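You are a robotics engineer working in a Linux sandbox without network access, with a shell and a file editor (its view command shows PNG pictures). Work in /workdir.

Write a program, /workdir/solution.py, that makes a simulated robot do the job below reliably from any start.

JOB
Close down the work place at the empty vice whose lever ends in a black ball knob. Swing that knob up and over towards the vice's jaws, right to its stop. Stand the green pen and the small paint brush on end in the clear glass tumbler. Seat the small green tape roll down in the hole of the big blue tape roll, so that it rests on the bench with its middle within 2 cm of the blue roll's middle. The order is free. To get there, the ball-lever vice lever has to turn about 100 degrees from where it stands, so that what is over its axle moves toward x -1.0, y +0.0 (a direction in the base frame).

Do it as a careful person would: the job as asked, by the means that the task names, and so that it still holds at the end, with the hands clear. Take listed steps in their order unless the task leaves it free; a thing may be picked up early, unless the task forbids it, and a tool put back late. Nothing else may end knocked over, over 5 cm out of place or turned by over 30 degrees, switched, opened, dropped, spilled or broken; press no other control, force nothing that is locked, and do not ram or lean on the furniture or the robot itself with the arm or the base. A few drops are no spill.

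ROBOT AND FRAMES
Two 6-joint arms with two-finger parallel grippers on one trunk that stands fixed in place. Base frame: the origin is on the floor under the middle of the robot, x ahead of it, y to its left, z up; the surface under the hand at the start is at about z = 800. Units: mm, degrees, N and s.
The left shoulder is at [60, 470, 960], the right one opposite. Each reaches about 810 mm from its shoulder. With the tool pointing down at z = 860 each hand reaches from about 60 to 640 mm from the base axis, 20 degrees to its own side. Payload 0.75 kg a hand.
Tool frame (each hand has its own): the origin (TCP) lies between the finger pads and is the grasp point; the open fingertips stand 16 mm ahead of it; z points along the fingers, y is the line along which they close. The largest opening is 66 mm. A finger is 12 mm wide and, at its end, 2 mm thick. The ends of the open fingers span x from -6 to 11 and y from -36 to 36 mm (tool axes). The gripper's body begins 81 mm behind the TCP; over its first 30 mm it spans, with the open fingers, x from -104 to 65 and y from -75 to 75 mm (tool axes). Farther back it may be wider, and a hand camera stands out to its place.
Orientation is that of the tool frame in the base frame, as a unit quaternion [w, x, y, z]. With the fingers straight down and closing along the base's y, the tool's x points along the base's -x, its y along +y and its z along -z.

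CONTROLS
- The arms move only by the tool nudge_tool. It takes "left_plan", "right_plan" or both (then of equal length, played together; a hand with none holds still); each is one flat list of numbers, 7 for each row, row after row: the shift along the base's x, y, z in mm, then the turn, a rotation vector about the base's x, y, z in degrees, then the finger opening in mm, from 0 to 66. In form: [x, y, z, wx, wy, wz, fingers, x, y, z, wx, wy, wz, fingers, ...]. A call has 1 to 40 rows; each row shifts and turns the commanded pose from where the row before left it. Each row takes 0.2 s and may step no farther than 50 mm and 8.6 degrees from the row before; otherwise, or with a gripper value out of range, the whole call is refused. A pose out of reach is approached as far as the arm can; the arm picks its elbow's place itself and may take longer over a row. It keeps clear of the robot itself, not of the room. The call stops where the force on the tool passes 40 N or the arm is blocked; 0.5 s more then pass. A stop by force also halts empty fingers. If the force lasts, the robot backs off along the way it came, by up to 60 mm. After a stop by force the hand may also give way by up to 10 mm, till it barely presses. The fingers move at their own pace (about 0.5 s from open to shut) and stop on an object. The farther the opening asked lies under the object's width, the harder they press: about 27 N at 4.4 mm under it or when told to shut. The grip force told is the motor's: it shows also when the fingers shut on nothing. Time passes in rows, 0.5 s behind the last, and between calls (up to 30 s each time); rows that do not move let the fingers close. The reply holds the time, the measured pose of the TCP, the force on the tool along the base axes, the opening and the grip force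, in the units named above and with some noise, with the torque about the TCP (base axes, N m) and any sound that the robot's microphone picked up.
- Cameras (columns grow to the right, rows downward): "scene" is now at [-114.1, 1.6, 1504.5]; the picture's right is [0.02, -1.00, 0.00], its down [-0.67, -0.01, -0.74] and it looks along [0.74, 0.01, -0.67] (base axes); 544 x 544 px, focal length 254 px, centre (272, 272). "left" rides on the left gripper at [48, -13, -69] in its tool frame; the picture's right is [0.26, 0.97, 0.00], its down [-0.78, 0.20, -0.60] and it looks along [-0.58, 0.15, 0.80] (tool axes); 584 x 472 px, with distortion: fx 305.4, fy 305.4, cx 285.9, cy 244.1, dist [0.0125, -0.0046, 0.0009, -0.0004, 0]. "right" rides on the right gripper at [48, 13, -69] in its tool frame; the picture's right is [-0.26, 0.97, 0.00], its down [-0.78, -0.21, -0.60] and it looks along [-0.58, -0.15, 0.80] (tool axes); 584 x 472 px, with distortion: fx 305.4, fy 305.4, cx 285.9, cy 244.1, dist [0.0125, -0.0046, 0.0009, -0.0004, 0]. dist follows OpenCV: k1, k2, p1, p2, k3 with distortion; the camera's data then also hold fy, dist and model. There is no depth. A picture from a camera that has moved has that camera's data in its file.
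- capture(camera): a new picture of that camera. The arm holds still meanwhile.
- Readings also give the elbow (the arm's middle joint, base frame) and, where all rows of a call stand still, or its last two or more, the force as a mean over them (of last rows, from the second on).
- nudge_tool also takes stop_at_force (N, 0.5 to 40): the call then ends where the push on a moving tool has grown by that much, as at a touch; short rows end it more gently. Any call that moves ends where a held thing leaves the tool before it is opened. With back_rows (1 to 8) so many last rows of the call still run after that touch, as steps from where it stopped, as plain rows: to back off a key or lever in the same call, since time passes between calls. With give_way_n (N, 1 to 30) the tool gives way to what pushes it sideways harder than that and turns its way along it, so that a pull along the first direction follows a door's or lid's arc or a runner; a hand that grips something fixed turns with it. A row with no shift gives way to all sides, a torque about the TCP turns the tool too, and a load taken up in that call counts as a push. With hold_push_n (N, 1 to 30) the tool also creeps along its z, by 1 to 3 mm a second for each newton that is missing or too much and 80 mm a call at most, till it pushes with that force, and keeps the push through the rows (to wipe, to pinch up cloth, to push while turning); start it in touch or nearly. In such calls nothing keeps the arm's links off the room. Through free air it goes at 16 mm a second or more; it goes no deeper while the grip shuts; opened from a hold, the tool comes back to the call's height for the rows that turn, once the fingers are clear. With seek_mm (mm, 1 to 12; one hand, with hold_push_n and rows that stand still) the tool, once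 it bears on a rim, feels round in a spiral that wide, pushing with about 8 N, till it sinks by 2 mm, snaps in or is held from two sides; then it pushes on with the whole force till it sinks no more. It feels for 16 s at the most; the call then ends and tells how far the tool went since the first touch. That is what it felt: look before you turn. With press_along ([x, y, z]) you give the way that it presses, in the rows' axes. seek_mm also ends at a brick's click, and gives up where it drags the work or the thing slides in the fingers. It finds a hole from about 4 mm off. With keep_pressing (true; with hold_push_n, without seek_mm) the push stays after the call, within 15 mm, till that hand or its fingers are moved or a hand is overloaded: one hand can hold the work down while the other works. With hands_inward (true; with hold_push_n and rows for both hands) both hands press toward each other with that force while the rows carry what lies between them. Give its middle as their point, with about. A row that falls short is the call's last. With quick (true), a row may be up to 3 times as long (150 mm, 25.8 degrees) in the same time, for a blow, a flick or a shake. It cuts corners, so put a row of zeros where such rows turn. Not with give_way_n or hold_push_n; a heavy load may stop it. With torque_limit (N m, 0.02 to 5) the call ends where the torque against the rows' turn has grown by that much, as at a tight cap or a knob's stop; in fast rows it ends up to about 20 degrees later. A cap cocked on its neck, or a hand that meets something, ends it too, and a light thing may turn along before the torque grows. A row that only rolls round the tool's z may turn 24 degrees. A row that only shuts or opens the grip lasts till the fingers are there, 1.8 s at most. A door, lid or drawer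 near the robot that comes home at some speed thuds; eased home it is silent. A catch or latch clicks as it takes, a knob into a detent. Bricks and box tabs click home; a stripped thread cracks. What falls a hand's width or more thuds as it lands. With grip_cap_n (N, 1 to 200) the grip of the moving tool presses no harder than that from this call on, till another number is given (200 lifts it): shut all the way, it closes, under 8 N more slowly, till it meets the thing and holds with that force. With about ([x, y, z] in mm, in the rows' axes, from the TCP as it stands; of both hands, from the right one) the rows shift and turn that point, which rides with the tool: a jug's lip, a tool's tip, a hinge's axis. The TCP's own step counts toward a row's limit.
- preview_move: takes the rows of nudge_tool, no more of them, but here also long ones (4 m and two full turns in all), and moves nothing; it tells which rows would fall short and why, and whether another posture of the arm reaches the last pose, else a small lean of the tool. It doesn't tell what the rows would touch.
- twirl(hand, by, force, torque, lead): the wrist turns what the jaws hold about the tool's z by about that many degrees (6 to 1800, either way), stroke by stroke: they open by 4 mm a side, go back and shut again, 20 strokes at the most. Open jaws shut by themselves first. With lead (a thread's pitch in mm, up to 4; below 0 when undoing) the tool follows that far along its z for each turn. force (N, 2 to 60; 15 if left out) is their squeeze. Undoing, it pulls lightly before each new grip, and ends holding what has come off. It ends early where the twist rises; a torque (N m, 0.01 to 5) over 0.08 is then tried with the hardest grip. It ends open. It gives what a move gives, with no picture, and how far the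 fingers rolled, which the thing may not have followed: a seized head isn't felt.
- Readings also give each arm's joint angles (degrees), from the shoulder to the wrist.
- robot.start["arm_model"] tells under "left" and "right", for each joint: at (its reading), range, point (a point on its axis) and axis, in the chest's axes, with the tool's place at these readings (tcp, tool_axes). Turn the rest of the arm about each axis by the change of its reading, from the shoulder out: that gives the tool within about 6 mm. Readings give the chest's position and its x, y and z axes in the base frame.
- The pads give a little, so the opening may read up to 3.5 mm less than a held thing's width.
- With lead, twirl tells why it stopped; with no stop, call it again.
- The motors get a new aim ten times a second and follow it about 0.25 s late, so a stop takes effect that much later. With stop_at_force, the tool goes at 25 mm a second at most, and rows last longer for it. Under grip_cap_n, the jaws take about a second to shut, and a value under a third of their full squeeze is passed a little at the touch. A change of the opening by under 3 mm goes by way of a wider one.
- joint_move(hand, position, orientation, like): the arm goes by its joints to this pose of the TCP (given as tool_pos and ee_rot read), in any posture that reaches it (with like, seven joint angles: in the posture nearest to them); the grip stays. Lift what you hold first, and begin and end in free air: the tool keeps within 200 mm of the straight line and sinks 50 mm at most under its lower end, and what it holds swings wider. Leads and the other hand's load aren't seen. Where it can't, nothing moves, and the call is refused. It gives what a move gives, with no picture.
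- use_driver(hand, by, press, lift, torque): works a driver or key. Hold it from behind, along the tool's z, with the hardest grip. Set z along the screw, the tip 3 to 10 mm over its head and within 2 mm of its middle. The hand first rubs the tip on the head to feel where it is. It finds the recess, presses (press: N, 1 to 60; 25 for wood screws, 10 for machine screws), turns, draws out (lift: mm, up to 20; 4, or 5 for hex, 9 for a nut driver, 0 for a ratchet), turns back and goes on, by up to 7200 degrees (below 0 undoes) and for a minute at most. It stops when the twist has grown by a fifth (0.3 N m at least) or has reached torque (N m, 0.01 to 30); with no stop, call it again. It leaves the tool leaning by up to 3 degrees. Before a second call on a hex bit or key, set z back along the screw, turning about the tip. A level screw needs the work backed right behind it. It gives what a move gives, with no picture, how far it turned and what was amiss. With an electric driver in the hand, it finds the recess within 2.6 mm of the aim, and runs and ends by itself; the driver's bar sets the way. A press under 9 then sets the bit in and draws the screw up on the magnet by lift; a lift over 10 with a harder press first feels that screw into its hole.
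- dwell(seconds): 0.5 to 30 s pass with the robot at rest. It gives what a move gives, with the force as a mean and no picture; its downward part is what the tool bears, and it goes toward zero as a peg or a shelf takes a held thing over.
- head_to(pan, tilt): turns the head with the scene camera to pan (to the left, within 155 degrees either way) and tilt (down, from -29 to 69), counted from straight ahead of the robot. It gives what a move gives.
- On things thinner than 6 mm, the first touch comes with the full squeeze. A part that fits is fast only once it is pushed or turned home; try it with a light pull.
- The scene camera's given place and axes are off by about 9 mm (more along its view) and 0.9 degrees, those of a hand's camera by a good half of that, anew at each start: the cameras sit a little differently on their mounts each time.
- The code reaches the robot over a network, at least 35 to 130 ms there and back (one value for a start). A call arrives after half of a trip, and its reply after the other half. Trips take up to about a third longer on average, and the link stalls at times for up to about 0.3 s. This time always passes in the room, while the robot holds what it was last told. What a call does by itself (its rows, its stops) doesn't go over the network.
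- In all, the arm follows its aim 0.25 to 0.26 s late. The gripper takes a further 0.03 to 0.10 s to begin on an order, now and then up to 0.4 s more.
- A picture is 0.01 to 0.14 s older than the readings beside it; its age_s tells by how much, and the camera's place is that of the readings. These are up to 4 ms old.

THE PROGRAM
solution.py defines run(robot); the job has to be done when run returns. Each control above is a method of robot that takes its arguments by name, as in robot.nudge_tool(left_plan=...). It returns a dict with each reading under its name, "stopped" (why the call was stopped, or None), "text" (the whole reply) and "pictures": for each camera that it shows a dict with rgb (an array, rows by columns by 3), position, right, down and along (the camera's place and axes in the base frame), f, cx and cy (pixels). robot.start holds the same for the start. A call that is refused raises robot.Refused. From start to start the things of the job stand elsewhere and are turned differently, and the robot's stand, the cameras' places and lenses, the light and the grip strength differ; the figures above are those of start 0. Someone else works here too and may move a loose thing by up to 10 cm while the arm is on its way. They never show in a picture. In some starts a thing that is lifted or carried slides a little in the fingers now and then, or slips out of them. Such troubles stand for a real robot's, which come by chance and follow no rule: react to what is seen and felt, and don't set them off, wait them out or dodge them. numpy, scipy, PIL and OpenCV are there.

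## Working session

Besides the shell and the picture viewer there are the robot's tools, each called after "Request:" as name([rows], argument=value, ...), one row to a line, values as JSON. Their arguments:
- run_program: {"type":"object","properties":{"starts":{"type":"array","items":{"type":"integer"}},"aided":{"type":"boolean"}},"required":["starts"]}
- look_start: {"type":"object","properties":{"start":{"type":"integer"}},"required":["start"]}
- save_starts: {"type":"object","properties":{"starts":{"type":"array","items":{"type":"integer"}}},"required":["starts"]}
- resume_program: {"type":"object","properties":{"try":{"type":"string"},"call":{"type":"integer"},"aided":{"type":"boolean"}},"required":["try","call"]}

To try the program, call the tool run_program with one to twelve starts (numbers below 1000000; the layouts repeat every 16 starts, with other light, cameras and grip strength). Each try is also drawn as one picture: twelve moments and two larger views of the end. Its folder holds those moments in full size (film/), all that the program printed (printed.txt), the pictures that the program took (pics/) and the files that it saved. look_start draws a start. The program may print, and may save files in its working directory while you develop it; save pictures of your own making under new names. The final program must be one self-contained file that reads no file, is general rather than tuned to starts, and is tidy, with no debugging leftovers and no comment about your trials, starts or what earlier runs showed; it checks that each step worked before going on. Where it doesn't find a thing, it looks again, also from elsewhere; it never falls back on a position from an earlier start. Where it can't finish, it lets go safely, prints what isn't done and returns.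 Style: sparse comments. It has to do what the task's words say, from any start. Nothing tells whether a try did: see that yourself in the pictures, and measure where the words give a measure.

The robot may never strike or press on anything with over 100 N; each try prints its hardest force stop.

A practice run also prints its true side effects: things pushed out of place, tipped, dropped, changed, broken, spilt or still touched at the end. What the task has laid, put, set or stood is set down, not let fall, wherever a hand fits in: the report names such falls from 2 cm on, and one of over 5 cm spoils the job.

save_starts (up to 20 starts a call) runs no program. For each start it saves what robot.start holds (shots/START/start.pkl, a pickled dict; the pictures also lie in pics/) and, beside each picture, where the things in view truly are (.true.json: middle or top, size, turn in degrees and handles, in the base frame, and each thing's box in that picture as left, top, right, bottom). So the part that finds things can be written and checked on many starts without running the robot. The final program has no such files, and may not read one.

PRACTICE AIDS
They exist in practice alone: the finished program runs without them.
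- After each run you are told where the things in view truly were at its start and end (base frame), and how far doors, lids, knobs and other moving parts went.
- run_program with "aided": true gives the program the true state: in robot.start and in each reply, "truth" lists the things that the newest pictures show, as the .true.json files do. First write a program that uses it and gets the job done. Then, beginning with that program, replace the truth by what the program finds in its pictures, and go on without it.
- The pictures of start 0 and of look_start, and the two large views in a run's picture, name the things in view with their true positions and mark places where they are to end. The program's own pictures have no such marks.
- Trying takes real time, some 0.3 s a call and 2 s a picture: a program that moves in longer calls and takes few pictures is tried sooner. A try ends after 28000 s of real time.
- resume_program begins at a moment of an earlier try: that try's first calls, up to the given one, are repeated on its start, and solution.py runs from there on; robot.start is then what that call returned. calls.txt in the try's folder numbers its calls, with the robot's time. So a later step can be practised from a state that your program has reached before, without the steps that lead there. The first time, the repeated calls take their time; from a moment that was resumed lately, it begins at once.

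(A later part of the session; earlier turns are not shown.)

Request:
run_program(starts=[0,16])

```text
start 0: the program ran to its end; ended at 111 s after 100 calls; force stops 0; side effects: none; picture: runs/004_start0/film.png
truly, at the start (base frame, mm): ball-lever vice lever middle [620.0, 113.0, 924.0], turned to 100.0 degrees (shut 0.0, open 100.0); green pen middle [420.0, -163.0, 804.0], turned 174.0 degrees; tumbler middle [423.0, -9.0, 846.0], turned 10.0 degrees; paint brush middle [245.0, -313.0, 806.0], turned -104.0 degrees; insulating tape middle [290.0, 371.0, 809.0], turned -49.0 degrees; slotted stator middle [391.0, -610.0, 908.0], turned -117.0 degrees; ball-lever vice jaw middle [433.0, 113.0, 879.0], slid to -12.0 (shut -14.0, open 2.0); insulation slip middle [394.0, 165.0, 800.0], turned 170.0 degrees; slotted stator middle [395.0, -610.0, 836.0], turned -170.0 degrees; masking tape middle [422.0, 290.0, 812.0], turned -180.0 degrees; wound stator middle [478.0, 408.0, 898.0], turned -179.0 degrees; wound stator middle [522.0, 409.0, 935.0], turned 91.0 degrees; wound stator middle [566.0, 408.0, 972.0], turned -90.0 degrees; wound stator middle [434.0, 409.0, 861.0], turned 179.0 degrees; wound stator middle [390.0, 408.0, 824.0], turned -89.0 degrees; wound stator middle [522.0, 409.0, 861.0], turned 178.0 degrees
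truly, at the end (base frame, mm): ball-lever vice lever middle [620.0, 113.0, 924.0], turned to 100.0 degrees (shut 0.0, open 100.0); green pen middle [420.0, -163.0, 804.0], turned 174.0 degrees; tumbler middle [423.0, -9.0, 846.0], turned 10.0 degrees; paint brush middle [245.0, -313.0, 806.0], turned -104.0 degrees; insulating tape middle [290.0, 371.0, 809.0], turned -49.0 degrees; slotted stator middle [391.0, -610.0, 908.0], turned -117.0 degrees; wound stator middle [471.0, 500.0, 898.0], turned -88.0 degrees; wound stator middle [514.0, 500.0, 935.0], turned 179.0 degrees; wound stator middle [427.0, 499.0, 861.0], turned -91.0 degrees; wound stator middle [478.0, 408.0, 898.0], turned -179.0 degrees; wound stator middle [434.0, 409.0, 861.0], turned 179.0 degrees; wound stator middle [522.0, 409.0, 935.0], turned 91.0 degrees; wound stator middle [558.0, 500.0, 972.0], turned -92.0 degrees; wound stator middle [383.0, 500.0, 824.0], turned -90.0 degrees; wound stator middle [390.0, 408.0, 824.0], turned -89.0 degrees; wound stator middle [566.0, 408.0, 972.0], turned -90.0 degrees
truly, parts that move: ball-lever vice lever turns from 0 (shut) to 100 (open) degrees: 100 at the start, 100 to 100 on the way, 100 at the end; ball-lever vice jaw slides from -14 (shut) to 2 (open) mm: -12 at the start, -12 to -12 on the way, -12 at the end; spray trigger turns from 0 (shut) to 20 (open) degrees: -0 at the start, -0 to -0 on the way, -0 at the end
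-2.0]
right [ 280 -300  900] err [-2.2 -0.4 -4.6] [-1.   0.9  0.7] None [31.0, 5.9, 0.0, 118.7, 10.0, 74.3, 26.3] [13.3, 8.1, -1.9]
right [ 280 -300  900] err [-1.6 -1.5 -3.2] [-1.4  0.4 -0.1] None [48.8, -13.0, 0.0, 140.0, -23.0, 43.2, 64.2] [11.2, 11.2, -1.4]
right [ 260 -480 1150] err [-2.4 -0.6 -0.6] [ 0.1 -0.3  0.1] None [-3.2, -27.8, 0.0, 99.1, 0.2, 108.4, -3.4] [-9.1, 2.1, -13.4]
left [ 260  400 1100] err [-1.   1.9  5.7] [-0.8  0.1  0. ] None [18.2, -27.5, 0.0, 107.6, 0.8, 99.8, 18.3] [4.2, 0.6, 7.9]
left [ 260  300 1100] err [-3.6  4.   2.7] [-0.5  0.2  0. ] None [39.9, -18.9, 0.0, 101.3, 0.5, 97.5, 39.9] [-7.4, 7.4, -6.7]
left [ 260  200 1100] err [-3.3  4.2  2.5] [-0.3  0.   0.1] None [53.3, -5.2, 0.0, 87.9, 0.2, 97.1, 53.4] [-7.2, 11.0, -7.8]
left [ 340  200 1050] err [-4.4  3.1  1.8] [-0.1  0.2  0.1] None [44.0, 4.7, 0.0, 85.8, 0.2, 89.6, 44.0] [-10.1, 9.7, -5.7]
left [ 300  300 1000] err [-0.8  0.1 -2. ] [0.2 0.8 0. ] None [35.2, -10.5, 0.0, 113.6, 0.3, 77.7, 35.1] [11.3, -8.7, 3.7]
left [290 370 930] err [-2.9  1.1  1. ] [-0.2  0.7  0. ] None [23.1, -14.6, 0.0, 131.3, 0.6, 63.9, 22.8] [10.4, -5.2, 0.8]
left [290 370 930] err [-2.4  2.1  0.9] [-0.6  0.8  0.1] None [22.6, -14.7, 0.0, 131.3, 0.9, 63.9, -17.8] [2.7, -2.8, -1.7]
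left [290 370 930] err [-2.6  1.8  0.7] [ 0.2  0.1 -0.2] None [23.5, -14.9, 0.0, 131.6, -0.2, 63.5, 63.4] [3.1, -1.4, -4.4]
left [290 370 870] err [-1.7  1.7  7.4] [-0.9 -0.6 -0.1] None [22.8, -8.9, 0.0, 137.8, 0.8, 50.3, 22.1] [0.7, -1.7, 8.5]
left [290 300 950] err [-3.8  4.3 -3.7] [-0.1  0.8  0. ] None [35.8, -9.8, 0.0, 123.3, 0.6, 67.2, 35.6] [-1.1, 0.9, -9.2]
left [400 270 950] err [-5.   2.5  1.7] [-0.7  0.  -0.1] None [30.3, 8.6, 0.0, 100.2, 0.6, 70.9, 30.0] [-12.7, 7.1, -3.6]
left [400 270 950] err [-4.1  2.8  1.8] [-0.8  0.5  0. ] None [30.0, 8.9, 0.0, 99.6, 1.0, 71.6, -10.3] [-13.0, 5.8, -3.3]
left [ 400  200 1050] err [ 0.2  0.1 -8.1] [ 0.4  1.5 -0.4] None [40.4, -3.1, 0.0, 101.9, -5.6, 53.1, 12.4] [12.5, -10.3, 4.9]
left [ 520  130 1080] err [-4.7  2.3 -2.3] [ 0.1  0.8 -0.7] None [38.6, 11.6, 0.0, 84.9, -10.1, 35.1, 13.7] [-12.3, 8.7, -3.9]
left [ 620  113 1070] err [-3.5  1.2 -5.5] [ 0.1  0.8 -0.6] None [33.2, 27.4, 0.0, 68.8, -4.8, 24.8, 5.9] [-17.5, 10.4, -2.3]
left [ 400  200 1100] err [ 2.7 -0.8 -7.3] [ 0.1  0.9 -0.4] None [40.4, -3.5, 0.0, 92.7, -5.2, 62.2, 11.3] [9.1, -6.8, 2.6]
left [ 260  480 1150] err [ 1.2  2.  -0.7] [-1.3  0.8 -0.2] None [-4.5, -26.4, 0.0, 98.2, 1.2, 109.2, -4.4] [2.1, -1.5, -7.5]

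start 16: the program ran to its end; ended at 112 s after 100 calls; force stops 0; side effects: none; picture: runs/004_start16/film.png
truly, at the start (base frame, mm): ball-lever vice lever middle [620.0, 113.0, 924.0], turned to 100.0 degrees (shut 0.0, open 100.0); green pen middle [420.0, -163.0, 804.0], turned 174.0 degrees; tumbler middle [423.0, -9.0, 846.0], turned 10.0 degrees; paint brush middle [245.0, -313.0, 806.0], turned -104.0 degrees; insulating tape middle [290.0, 371.0, 809.0], turned -49.0 degrees; ball-lever vice jaw middle [433.0, 113.0, 879.0], slid to -12.0 (shut -14.0, open 2.0); insulation slip middle [394.0, 165.0, 800.0], turned 170.0 degrees; masking tape middle [422.0, 290.0, 812.0], turned -180.0 degrees; wound stator middle [478.0, 408.0, 898.0], turned -179.0 degrees; wound stator middle [522.0, 409.0, 935.0], turned 91.0 degrees; wound stator middle [434.0, 409.0, 861.0], turned 179.0 degrees; wound stator middle [566.0, 408.0, 972.0], turned -90.0 degrees; wound stator middle [390.0, 408.0, 824.0], turned -89.0 degrees; insulation slip middle [509.0, -36.0, 800.0], turned 160.0 degrees; wound stator middle [522.0, 409.0, 861.0], turned 178.0 degrees; wound stator middle [566.0, 407.0, 898.0], turned 90.0 degrees
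truly, at the end (base frame, mm): ball-lever vice lever middle [620.0, 113.0, 924.0], turned to 100.0 degrees (shut 0.0, open 100.0); green pen middle [420.0, -163.0, 804.0], turned 174.0 degrees; tumbler middle [423.0, -9.0, 846.0], turned 10.0 degrees; paint brush middle [245.0, -313.0, 806.0], turned -104.0 degrees; insulating tape middle [290.0, 371.0, 809.0], turned -49.0 degrees; slotted stator middle [391.0, -610.0, 908.0], turned -117.0 degrees; wound stator middle [471.0, 500.0, 898.0], turned -88.0 degrees; wound stator middle [514.0, 500.0, 935.0], turned 179.0 degrees; wound stator middle [427.0, 499.0, 861.0], turned -91.0 degrees; wound stator middle [478.0, 408.0, 898.0], turned -179.0 degrees; wound stator middle [434.0, 409.0, 861.0], turned 179.0 degrees; wound stator middle [522.0, 409.0, 935.0], turned 91.0 degrees; wound stator middle [558.0, 500.0, 972.0], turned -92.0 degrees; wound stator middle [383.0, 500.0, 824.0], turned -90.0 degrees; wound stator middle [390.0, 408.0, 824.0], turned -89.0 degrees; wound stator middle [566.0, 408.0, 972.0], turned -90.0 degrees
truly, parts that move: ball-lever vice lever turns from 0 (shut) to 100 (open) degrees: 100 at the start, 100 to 100 on the way, 100 at the end; ball-lever vice jaw slides from -14 (shut) to 2 (open) mm: -12 at the start, -12 to -12 on the way, -12 at the end; spray trigger turns from 0 (shut) to 20 (open) degrees: -0 at the start, -0 to -0 on the way, -0 at the end
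4.6, -1.2]
right [ 280 -300  900] err [-2.4 -3.4  1.9] [-0.1  1.   0.2] None [30.0, 4.7, 0.0, 118.8, 10.5, 75.2, 25.4] [14.4, 8.7, -1.8]
right [ 280 -300  900] err [-2.4 -4.5  3. ] [-0.3  0.7  0.3] None [47.7, -14.9, 0.0, 140.4, -21.1, 43.4, 61.3] [9.6, 11.2, -0.6]
right [ 260 -480 1150] err [-3.3 -2.   6. ] [ 0.9 -0.3 -0.2] None [-4.5, -27.6, 0.0, 97.7, 1.0, 109.7, -4.0] [-8.5, 2.2, -13.1]
left [ 260  400 1100] err [-1.5 -0.4  5.1] [-0.5 -0.3  0. ] None [19.1, -27.6, 0.0, 107.8, 0.4, 99.5, 19.1] [1.9, -0.4, 7.2]
left [ 260  300 1100] err [-3.   4.6  2.1] [-0.3  0.2 -0.1] None [39.8, -18.8, 0.0, 101.4, 0.4, 97.4, 39.7] [-7.9, 7.1, -6.7]
left [ 260  200 1100] err [-2.9  4.3  1.6] [-0.2  0.1 -0.1] None [53.3, -5.0, 0.0, 87.9, 0.3, 97.1, 53.2] [-6.2, 10.4, -8.5]
left [ 340  200 1050] err [-4.   1.7  2. ] [ 0.   0.3 -0.1] None [44.1, 5.0, 0.0, 85.3, 0.2, 89.8, 44.0] [-10.1, 9.2, -5.2]
left [ 300  300 1000] err [-1.2 -0.7 -2. ] [ 0.2  0.8 -0.1] None [35.3, -10.4, 0.0, 113.5, 0.3, 77.7, 35.1] [9.7, -8.4, 3.4]
left [290 370 930] err [-3.7 -0.9  1.2] [-0.1  0.9 -0.1] None [23.7, -14.5, 0.0, 131.1, 0.5, 64.3, 23.3] [11.8, -6.3, 0.9]
left [290 370 930] err [-2.6  1.1  1.2] [-0.5  0.9  0. ] None [22.8, -14.6, 0.0, 131.3, 1.0, 64.0, -17.7] [3.3, -2.9, -2.8]
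left [290 370 930] err [-2.1  1.9 -0.1] [ 0.1  0.1 -0.6] None [23.3, -14.8, 0.0, 131.6, 0.1, 63.4, 62.6] [5.3, -2.7, -4.2]
left [290 370 870] err [-1.6  1.   6.6] [-0.8 -0.6  0. ] None [23.0, -8.7, 0.0, 137.8, 0.8, 50.2, 22.4] [1.5, 0.7, 6.8]
left [290 300 950] err [-4.   3.1 -5.2] [0.2 0.9 0. ] None [36.1, -9.5, 0.0, 123.3, 0.4, 67.1, 35.9] [0.0, 1.4, -9.2]
left [400 270 950] err [-3.7  1.2  0.9] [-0.5 -0.1 -0.1] None [30.4, 9.0, 0.0, 99.8, 0.4, 71.0, 30.2] [-12.8, 6.3, -2.7]
left [400 270 950] err [-3.8  1.9  1.5] [-0.8  0.4  0.1] None [30.1, 9.1, 0.0, 99.5, 0.9, 71.5, -10.2] [-10.5, 5.1, -2.5]
left [ 400  200 1050] err [-0.5  1.1 -9.7] [ 0.5  1.5 -0.3] None [40.5, -3.2, 0.0, 102.2, -5.6, 53.0, 12.4] [13.6, -10.3, 3.7]
left [ 520  130 1080] err [-3.4  1.6 -5.2] [ 0.2  0.9 -0.7] None [38.6, 12.0, 0.0, 84.8, -10.1, 34.8, 13.7] [-12.4, 9.1, -2.9]
left [ 620  113 1070] err [-5.   0.7 -6.8] [ 0.3  1.  -0.7] None [33.4, 27.2, 0.0, 69.2, -5.2, 24.8, 6.3] [-17.2, 9.2, -3.5]
left [ 400  200 1100] err [ 5.5 -1.  -7.4] [ 0.4  1.1 -0.6] None [40.2, -2.9, 0.0, 92.0, -5.1, 62.6, 10.8] [11.7, -8.5, 3.3]
left [ 260  480 1150] err [ 3.1  2.5 -2.4] [-1.1  0.8  0. ] None [-4.5, -26.2, 0.0, 98.4, 1.1, 108.7, -4.2] [0.7, -1.9, -7.7]
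```

```bash
cd /workdir; head -32 runs/004_start0/printed.txt; cat > dev/sheet.py <<'E'
import sys,glob,cv2,numpy as np,os
def sheet(files,out,cols=4,w=440):
    ims=[]
    for f in files:
        im=cv2.imread(f); h=int(w*472/584)
        im=cv2.resize(im,(w,h),interpolation=cv2.INTER_AREA)
        cv2.putText(im,os.path.basename(f)[:-4],(5,h-8),0,0.55,(0,255,255),2); ims.append(im)
    while len(ims)%cols: ims.append(np.zeros_like(ims[0]))
    cv2.imwrite(out,np.vstack([np.hstack(ims[i:i+cols]) for i in range(0,len(ims),cols)]))
if __name__=='__main__':
    cols=int(os.environ.get('C',4)); w=int(os.environ.get('W',440))
    sheet(sys.argv[2:],sys.argv[1],cols,w)
E
python3 dev/sheet.py dev/a.png $(ls runs/004_start0/pics/*right.png | sed -n '3,5p;7,11p;13,14p;20p;22,26p');python3 dev/sheet.py dev/b.png $(ls runs/004_start0/pics/*left.png | sed -n '2,17p')
```

```text
left [ 260  480 1150] err [3.2 1.9 2.1] [-0.6  0.5  0. ] None [-3.9, -26.2, 0.0, 97.5, 0.6, 109.2, -3.7] [9.9, -1.3, 6.9]
right [ 260 -480 1150] err [ 2.8  0.7 -0.4] [-0.1  0.7 -0.2] None [-2.4, -26.3, 0.0, 98.1, -0.2, 109.0, -2.3] [11.7, 0.6, 12.6]
right [ 260 -400 1100] err [0.1 0.7 1.5] [-0.3  0.2  0. ] None [19.7, -27.0, 0.0, 108.1, -0.3, 99.2, 19.7] [7.7, 1.9, 9.2]
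right [ 260 -300 1100] err [-3.3 -2.5 -0.5] [-0.7  0.2 -0.1] None [40.7, -18.2, 0.0, 101.4, -0.4, 97.5, 40.7] [-7.6, -8.4, -7.6]
right [ 260 -200 1100] err [-1.5 -1.3 -1.5] [-0.6 -0.2  0. ] None [53.8, -4.2, 0.0, 87.6, -0.5, 97.1, 53.8] [-8.9, -12.6, -11.8]
right [ 260 -100 1080] err [-1.3 -0.8 -2.6] [-0.8 -0.2  0. ] None [62.0, 12.6, 0.0, 70.2, -0.5, 97.8, 61.9] [-8.6, -18.2, -11.0]
right [ 340 -100 1050] err [-3.4 -1.2 -2.6] [-1.1  0.2 -0.2] None [53.4, 21.7, 0.0, 62.5, -0.5, 96.8, 53.5] [-13.5, -16.9, -8.3]
right [ 400 -150 1000] err [-2.   0.8  2.6] [-0.5 -0.3 -0.1] None [43.8, 21.7, 0.0, 71.0, -0.5, 87.3, 43.9] [2.6, 2.9, 7.7]
right [ 400 -150  930] err [-1.8  0.2  2.7] [-0.5 -0.3 -0.1] None [43.7, 23.9, 0.0, 81.2, -0.5, 75.0, 43.9] [1.6, 3.8, 6.8]
right [ 400 -150  930] err [-1.3  0.  -0.5] [ 0.1 -0.3 -0.1] None [43.4, 23.9, 0.0, 81.8, -0.1, 74.1, 3.5] [-4.0, -3.5, 0.8]
right [ 400 -150  930] err [-2.7 -0.3 -1.2] [ 0.3  0.4 -0.1] None [43.3, 24.0, 0.0, 81.8, 0.4, 74.4, -36.8] [1.5, 1.1, 4.2]
right [ 400 -150  930] err [-2.9 -2.3 -2.7] [-0.4  1.1 -0.2] None [43.1, 24.3, 0.0, 81.5, 0.4, 75.1, -86.9] [-7.0, -7.4, 0.2]
right [ 400 -150  930] err [-0.6 -1.2 -3.3] [-0.1  0.3  0.1] None [43.1, 24.4, 0.0, 81.5, 0.1, 74.4, 2.9] [-1.4, -1.7, 0.4]
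right [ 400 -150  930] err [-2.  -2.6 -3.3] [-1.2  0.2  0.5] None [43.5, 24.4, 0.0, 81.5, -0.7, 75.1, 73.3] [-13.4, -13.1, -3.7]
right [ 400 -200  930] err [ -2.2   0.  -15.2] [-2.5  2.   0.7] None [39.0, 20.8, 0.0, 89.7, -0.7, 72.5, 118.4] [16.6, 14.6, -0.3]
right [ 400 -150  930] err [-3.  -2.4 -2.5] [-0.6 -0.1 -0.3] None [43.5, 23.9, 0.0, 82.1, -0.5, 74.3, 43.9] [-14.5, -14.6, -3.1]
right [ 330 -150  930] err [ -1.   -2.  -13.3] [-1.8  0.9  0. ] None [50.0, 17.3, 0.0, 94.7, -0.5, 70.1, 50.1] [14.8, 14.6, 0.4]
right [ 400 -150  930] err [-4.6 -0.6 -2.8] [-0.6 -0.1  0.2] None [43.8, 23.9, 0.0, 82.2, -0.5, 74.3, 43.7] [-15.6, -14.1, -3.3]
right [ 400 -220  930] err [ -3.5   1.1 -13.9] [-1.6  1.3  0.2] None [37.0, 17.8, 0.0, 94.1, -0.5, 70.1, 36.9] [15.4, 13.0, -1.4]
right [ 400 -150  930] err [-2.2 -2.  -3.2] [-0.6 -0.1  0.2] None [43.5, 24.1, 0.0, 81.9, -0.5, 74.3, 43.3] [-14.3, -14.8, -3.5]
right [ 400 -150  870] err [-0.5  0.4  1.6] [-0.3 -0.5  0.3] None [43.5, 28.1, 0.0, 86.6, -0.5, 65.2, 43.4] [3.6, 4.1, 6.9]
right [ 400 -150  930] err [ -4.1  -2.8 -21.8] [-2.2  1.6  0.2] None [43.6, 26.4, 0.0, 82.0, -0.5, 74.4, 43.4] [-1.7, -2.2, -10.6]
right [ 400 -150  950] err [ -2.1   0.5 -15. ] [-1.4  1.2  0.1] None [43.3, 13.2, 0.0, 99.1, 0.7, 49.7, -2.3] [13.8, 14.3, 0.2]
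right [ 400 -100  970] err [ -0.2   0.2 -16.1] [-1.5  1.2 -0.1] None [48.3, 10.1, 0.0, 106.5, -5.1, 25.5, 7.1] [14.1, 13.8, -0.5]
right [ 400  -10 1000] err [-2.4 -3.  -5.1] [-0.3  0.1 -0.2] None [53.2, 16.6, 0.0, 91.6, 2.2, 27.2, -3.3] [-12.1, -15.9, -3.9]
right [ 400  -10 1050] err [-0.9 -0.6 -5.4] [-0.3  0.1  0.4] None [53.4, 31.5, 0.0, 49.3, 0.6, 79.5, -2.1] [-17.4, -24.5, -12.6]
right [ 330 -200  950] err [ -1.    3.5 -13.5] [-0.6  0.9  0.3] None [45.4, 22.4, 0.0, 85.3, 0.1, 93.4, 0.0] [14.6, 15.2, -2.0]
right [ 280 -300  900] err [-2.2 -0.4 -4.6] [-1.   0.9  0.7] None [31.0, 5.9, 0.0, 118.7, 10.0, 74.3, 26.3] [13.3, 8.1, -1.9]
right [ 280 -300  900] err [-1.6 -1.5 -3.2] [-1.4  0.4 -0.1] None [48.8, -13.0, 0.0, 140.0, -23.0, 43.2, 64.2] [11.2, 11.2, -1.4]
right [ 260 -480 1150] err [-2.4 -0.6 -0.6] [ 0.1 -0.3  0.1] None [-3.2, -27.8, 0.0, 99.1, 0.2, 108.4, -3.4] [-9.1, 2.1, -13.4]
left [ 260  400 1100] err [-1.   1.9  5.7] [-0.8  0.1  0. ] None [18.2, -27.5, 0.0, 107.6, 0.8, 99.8, 18.3] [4.2, 0.6, 7.9]
left [ 260  300 1100] err [-3.6  4.   2.7] [-0.5  0.2  0. ] None [39.9, -18.9, 0.0, 101.3, 0.5, 97.5, 39.9] [-7.4, 7.4, -6.7]
```

View /workdir/dev/a.png

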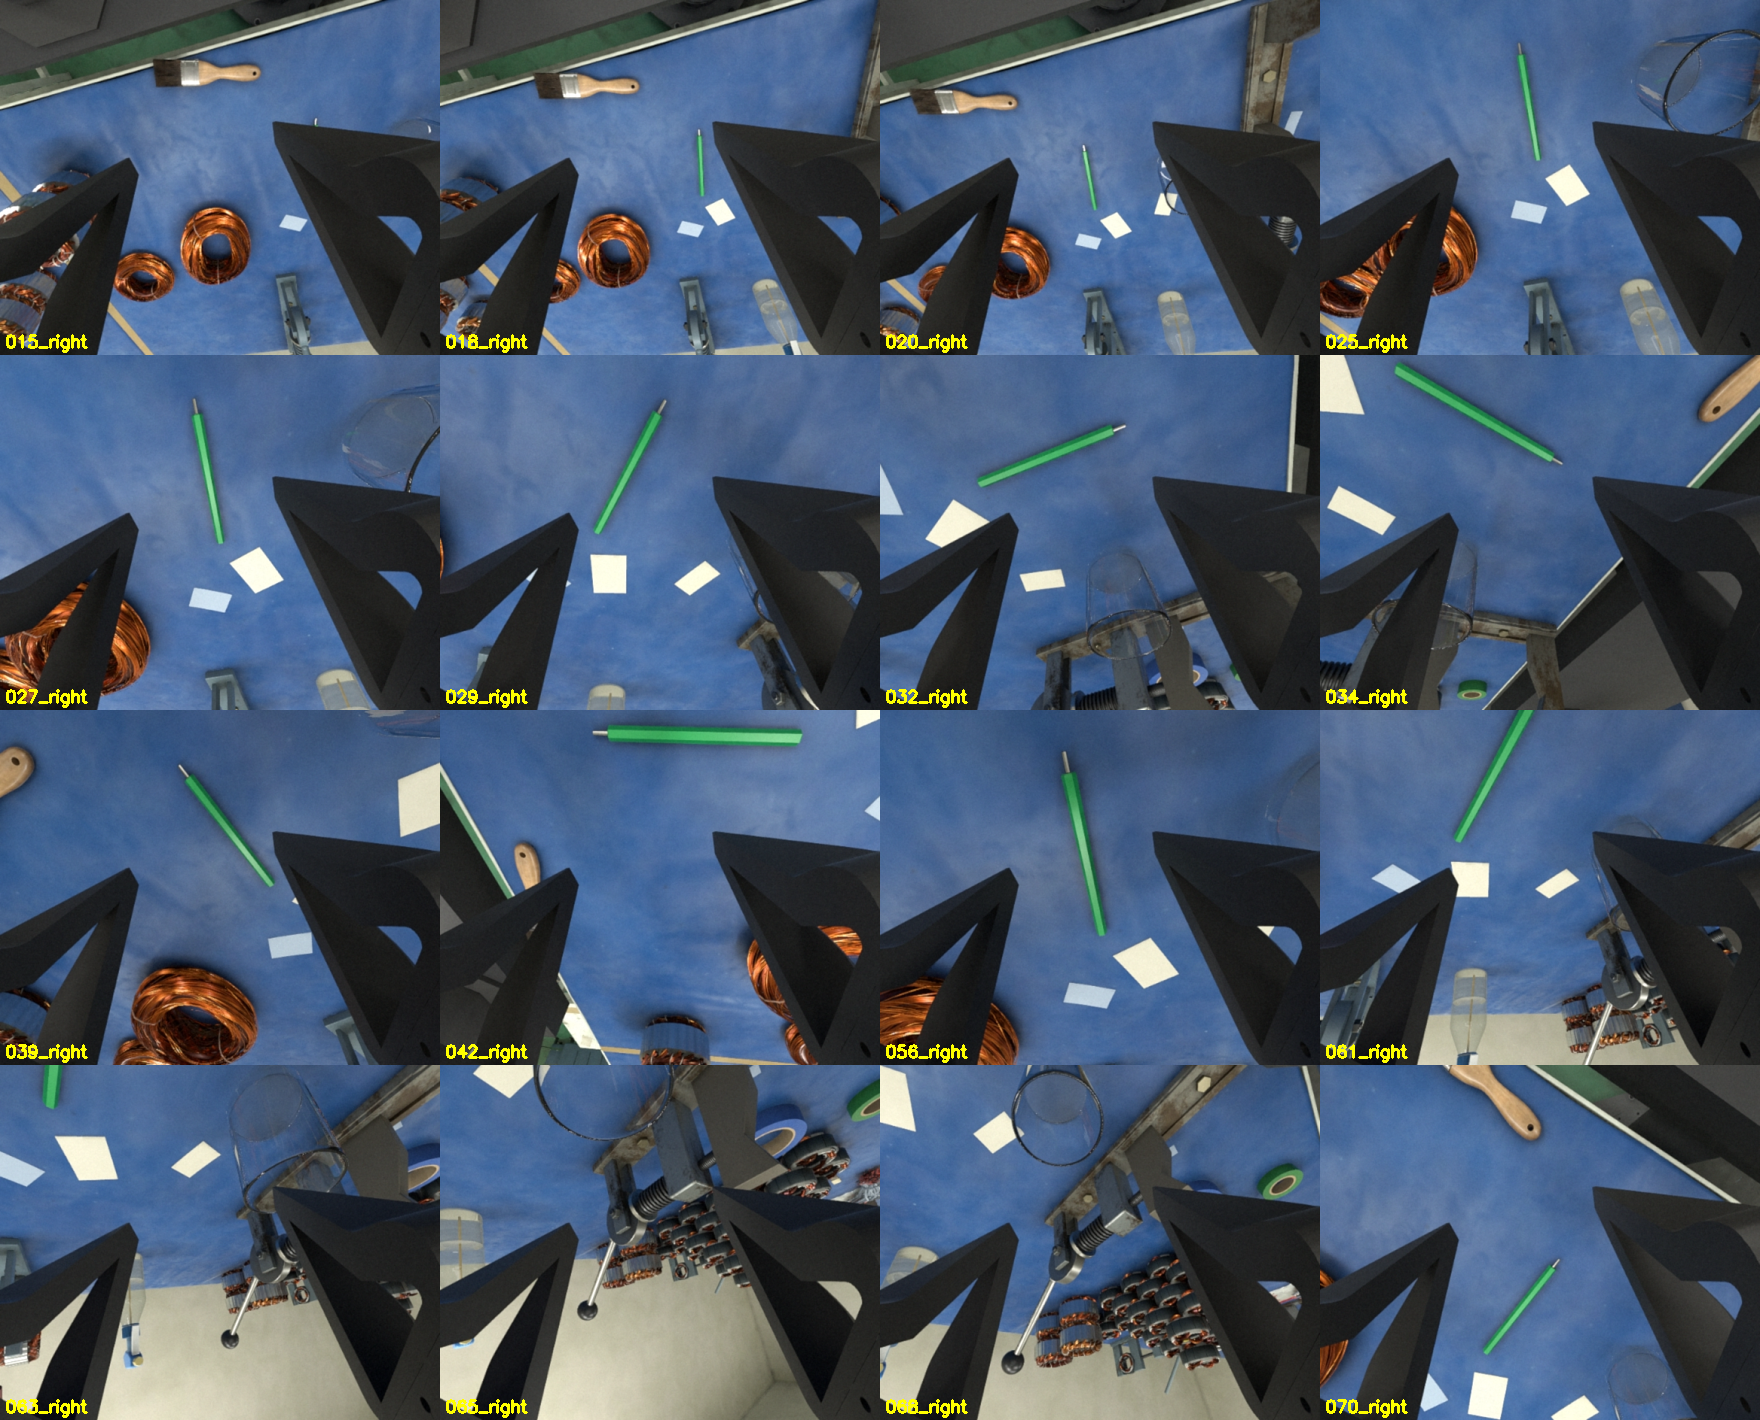

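View /workdir/dev/b.png

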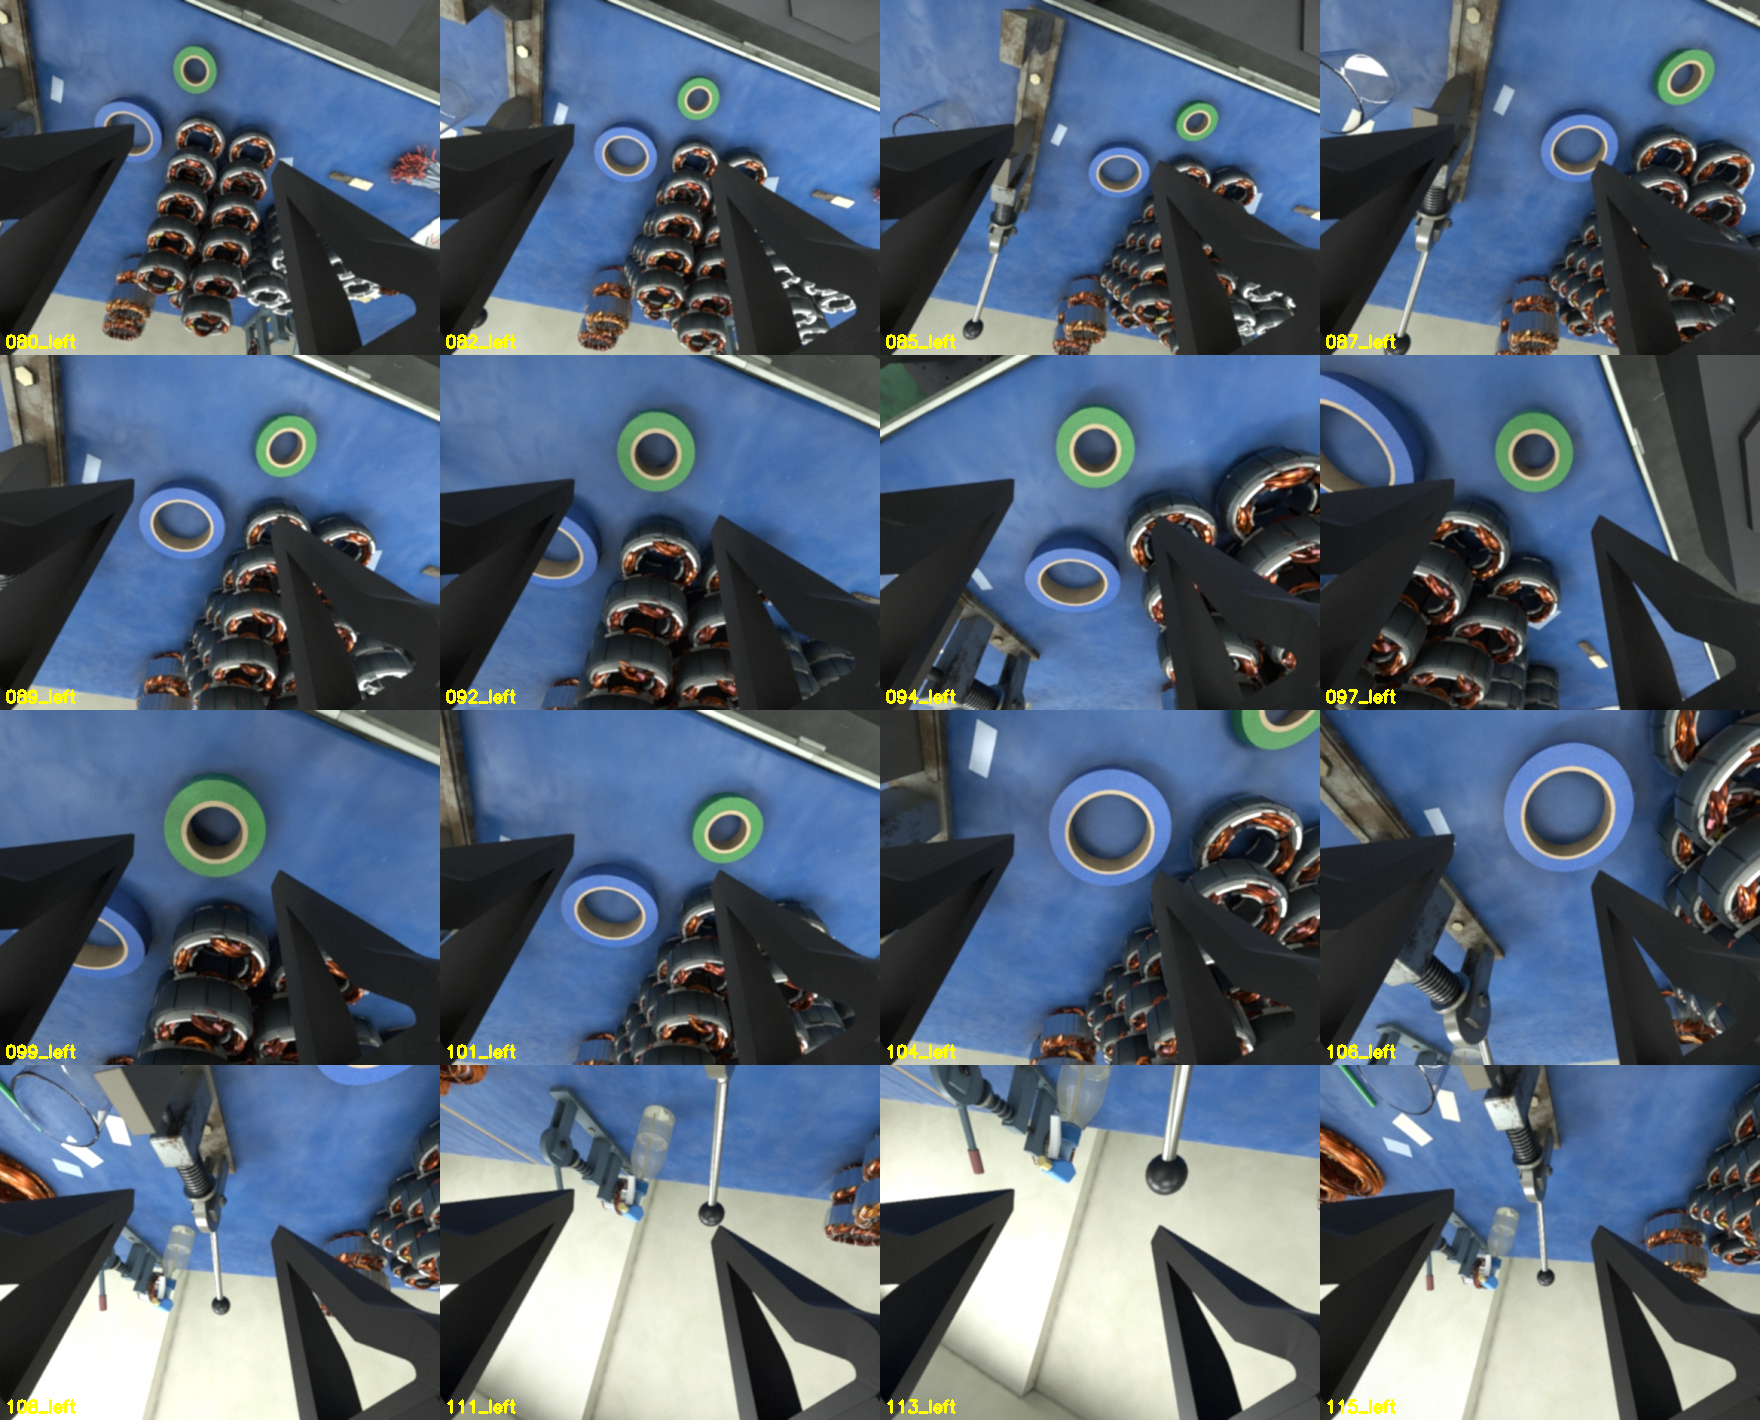

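```bash
cd /workdir; cat > dev/ortho0.py <<'E'
import pickle,numpy as np,cv2
log=pickle.load(open('runs/004_start0/log.pkl','rb'))
def proj(p,P):
    R=np.array([p['right'],p['down'],p['along']]); c=(P-p['position'])@R.T
    z=np.maximum(c[...,2],1e-3); x=c[...,0]/z; y=c[...,1]/z
    if 'dist' in p:
        k1,k2,p1,p2,_=p['dist']; r=np.minimum(x*x+y*y,3); s=1+k1*r+k2*r*r
        x,y=x*s+2*p1*x*y+p2*(r+2*x*x),y*s+p1*(r+2*y*y)+2*p2*x*y
    return np.stack([p['cx']+p['f']*x,p['cy']+p['f']*y],-1)
X,Y=np.meshgrid(np.arange(600,180,-1.),np.arange(100,-400,-1.),indexing='ij')
P=np.stack([X,Y,np.full_like(X,800)],-1)
ims=[]
for i in [0,6,8,10,12,22]:
    p=log[i]['pic']; uv=proj(p,P).astype(np.float32)
    g=np.log(p['rgb'].astype(np.float32).mean(2)+5)
    o=cv2.remap(g,uv[...,0],uv[...,1],cv2.INTER_LINEAR)
    h=cv2.GaussianBlur(o,(0,0),1.5)-cv2.GaussianBlur(o,(0,0),8)
    ims.append(np.clip(128+h*3000,0,255).astype(np.uint8))
cv2.imwrite('dev/a.png',np.vstack([np.hstack(ims[:3]),np.hstack(ims[3:])]))
E
python3 dev/ortho0.py
```

```text
(no output)
```

View /workdir/dev/a.png

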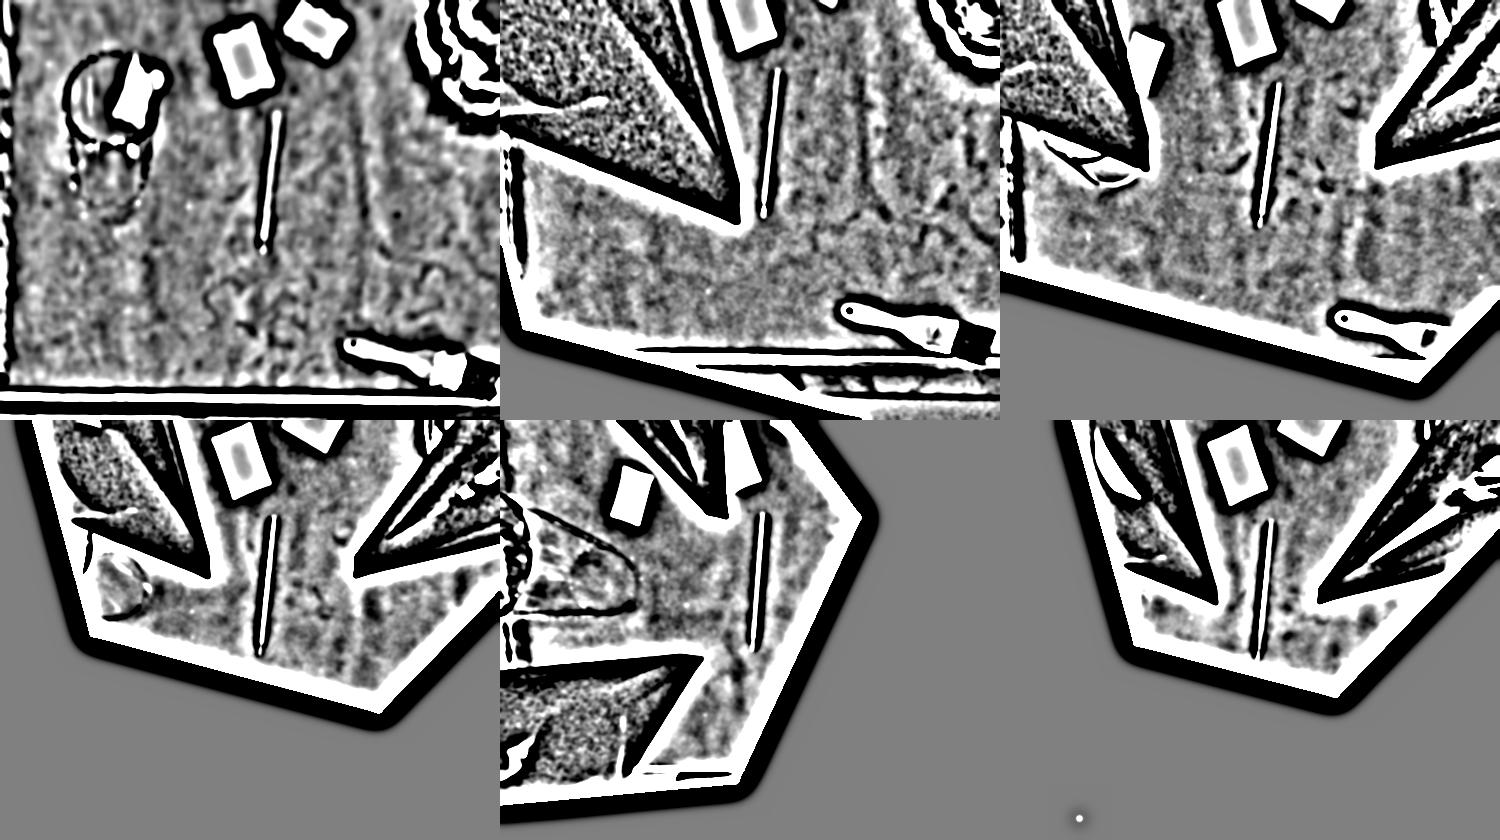

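```bash
cd /workdir; cat > dev/geo.py <<'E'
import numpy as np,cv2,pickle
from scipy.spatial.transform import Rotation as Rot
def rv(v): return Rot.from_rotvec(np.radians(v)).as_matrix()
def vec(R): return np.degrees(Rot.from_matrix(R).as_rotvec())
def q2R(q): return Rot.from_quat([q[1],q[2],q[3],q[0]]).as_matrix()
def fk(m,q):
    R=np.eye(3); t=np.zeros(3); axes=[]
    for a,p,d in zip(m['axis'],m['point'],np.array(q)-m['at']):
        a=np.array(a);p=np.array(p)
        if not a.any(): continue
        axes.append((R@a,R@p+t+[0,0,960]))
        Ri=rv(a/np.linalg.norm(a)*d); t=R@(p-Ri@p)+t; R=R@Ri
    return R@m['tcp']+t+[0,0,960], R@np.array(m['tool_axes']).T, axes
def camR(p):
    R=np.array([p['right'],p['down'],p['along']]).T
    u,_,v=np.linalg.svd(R); return u@v
def undist(p,uv):
    K=np.array([[p['f'],0,p['cx']],[0,p['f'],p['cy']],[0,0,1]])
    return cv2.undistortPoints(np.asarray(uv,float).reshape(-1,1,2),K,p.get('dist',np.zeros(5))).reshape(-1,2)
E
cat > dev/fkchk.py <<'E'
from geo import *
np.set_printoptions(precision=2,suppress=True,linewidth=200)
st=pickle.load(open('shots/0/start.pkl','rb'))
log=pickle.load(open('runs/004_start0/log.pkl','rb'))
for e in log[4::4]:
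    s=e['side']; r=e['read']
    p,R,_=fk(st['arm_model'][s],r[s+'_joint angles'])
    Rt=q2R(r[s+'_ee_rot']); pt=np.array(r[s+'_tool_pos'])
    print(s,p-pt,vec(R@Rt.T),'cam in tool',Rt.T@(e['pic']['position']-pt),(Rt.T@camR(e['pic']))[:,2])
E
PYTHONPATH=dev python3 dev/fkchk.py
cat > dev/sfm.py <<'E'
import sys
from geo import *
from scipy.optimize import least_squares
from scipy.sparse import lil_matrix
np.set_printoptions(precision=1,suppress=True,linewidth=200)
run=sys.argv[1]
log=pickle.load(open(run+'/log.pkl','rb'))
masks={}
for s in ['left','right']:
    G=np.array([e['pic']['rgb'].max(2) for e in log if e['side']==s])
    m=(np.percentile(G,85,axis=0)<75).astype(np.uint8)
    m=cv2.morphologyEx(m,cv2.MORPH_CLOSE,np.ones((41,41),np.uint8))
    masks[s]=255*(1-cv2.dilate(m,np.ones((13,13),np.uint8)))
masks['scene']=np.full((544,544),255,np.uint8)
cv2.imwrite('dev/mask.png',np.hstack([masks['left'],masks['right']]))
sift=cv2.SIFT_create(contrastThreshold=0.015)
F=[]
for e in log:
    g=e['pic']['rgb'][...,0]//2+e['pic']['rgb'][...,1]//2
    k,d=sift.detectAndCompute(g,masks[e['side']])
    d=np.sqrt(d/d.sum(1,keepdims=True))
    uv=np.array([x.pt for x in k])-0.25
    F.append((undist(e['pic'],uv),d))
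pairs=[]
for i in range(len(log)):
    for j in range(i+1,len(log)):
        S=F[i][1]@F[j][1].T; a=S.argmax(1); b=S.argmax(0); s2=np.sort(S,1)[:,-2:]
        d=np.sqrt(np.maximum(2-2*s2,0)); ok=(b[a]==np.arange(len(a)))&(d[:,1]<0.75*d[:,0])
        I=np.where(ok)[0]; J=a[I]
        if len(I)<6: continue
        ri=np.c_[F[i][0][I],np.ones(len(I))]@camR(log[i]['pic']).T; rj=np.c_[F[j][0][J],np.ones(len(I))]@camR(log[j]['pic']).T
        ri/=np.linalg.norm(ri,axis=1)[:,None]; rj/=np.linalg.norm(rj,axis=1)[:,None]
        pairs.append((i,j,I,J))
pickle.dump((F,pairs),open(run+'/feat.pkl','wb'))
print([len(f[0]) for f in F]); print(len(pairs),sum(len(p[2]) for p in pairs))
E
PYTHONPATH=dev python3 dev/sfm.py runs/004_start0; PYTHONPATH=dev python3 dev/sfm.py runs/004_start16
```

```text
Traceback (most recent call last):
  File "/workdir/dev/fkchk.py", line 1, in <module>
    from geo import *
  File "/workdir/dev/geo.py", line 1, in <module>
    import numpy as np,cv2,pickle
ModuleNotFoundError: No module named 'cv2'
Traceback (most recent call last):
  File "/workdir/dev/sfm.py", line 2, in <module>
    from geo import *
  File "/workdir/dev/geo.py", line 1, in <module>
    import numpy as np,cv2,pickle
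ModuleNotFoundError: No module named 'cv2'
Traceback (most recent call last):
  File "/workdir/dev/sfm.py", line 2, in <module>
    from geo import *
  File "/workdir/dev/geo.py", line 1, in <module>
    import numpy as np,cv2,pickle
ModuleNotFoundError: No module named 'cv2'
```

```bash
cd /workdir; echo $PYTHONPATH; python3 dev/fkchk.py;  python3 dev/sfm.py runs/004_start0; python3 dev/sfm.py runs/004_start16
```

```text
right [ 0.01 -0.17 -0.45] [-0.04 -0.09 -0.1 ] cam in tool [ 47.38  12.49 -68.99] [-0.58 -0.15  0.8 ]
right [-0.22  0.43 -0.02] [ 0.05 -0.08  0.02] cam in tool [ 47.53  12.63 -69.28] [-0.58 -0.15  0.8 ]
right [-0.18 -0.22 -0.31] [-0.09  0.02  0.08] cam in tool [ 48.04  12.09 -69.29] [-0.58 -0.15  0.8 ]
right [-0.08  0.56  0.05] [ 0.09 -0.06  0.07] cam in tool [ 47.57  12.53 -69.4 ] [-0.58 -0.15  0.8 ]
right [-0.25  0.19 -0.1 ] [0.03 0.01 0.  ] cam in tool [ 47.08  12.33 -69.35] [-0.58 -0.15  0.8 ]
right [-0.17  0.25 -0.22] [-0.06  0.09  0.05] cam in tool [ 47.46  12.03 -69.15] [-0.57 -0.15  0.8 ]
right [-0.09 -0.37  0.65] [-0.07 -0.06 -0.  ] cam in tool [ 47.78  12.16 -69.44] [-0.58 -0.15  0.8 ]
left [-0.11 -0.12 -0.31] [ 0.03 -0.01  0.01] cam in tool [ 48.14 -12.86 -68.43] [-0.58  0.15  0.8 ]
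left [-0.02  0.04  0.05] [-0.01 -0.03  0.01] cam in tool [ 47.87 -12.82 -68.79] [-0.58  0.15  0.8 ]
left [ 0.24 -0.03  0.02] [ 0.04  0.02 -0.03] cam in tool [ 47.89 -12.79 -68.69] [-0.58  0.15  0.8 ]
left [ 0.45  0.54 -0.46] [ 0.   -0.08  0.06] cam in tool [ 48.38 -12.39 -68.66] [-0.58  0.15  0.8 ]
left [-0.01 -0.09 -0.14] [ 0.05  0.06 -0.01] cam in tool [ 47.82 -12.81 -68.77] [-0.58  0.15  0.8 ]
[1130, 1231, 1284, 1291, 873, 801, 779, 830, 614, 538, 398, 227, 546, 545, 221, 598, 367, 346, 279, 354, 400, 354, 213, 276, 645, 705, 1138, 1316, 244, 321, 756, 994, 1353, 1102, 981, 1021, 854, 684, 646, 819, 494, 615, 876, 908, 881, 495, 299, 969, 1402]
668 13247
[665, 637, 729, 753, 826, 727, 736, 757, 581, 482, 345, 296, 564, 533, 272, 590, 450, 296, 264, 339, 423, 321, 206, 255, 740, 764, 1191, 1365, 251, 320, 643, 948, 1386, 1129, 1044, 1153, 1057, 753, 685, 769, 603, 761, 944, 961, 780, 519, 353, 906, 1341]
640 12411
```

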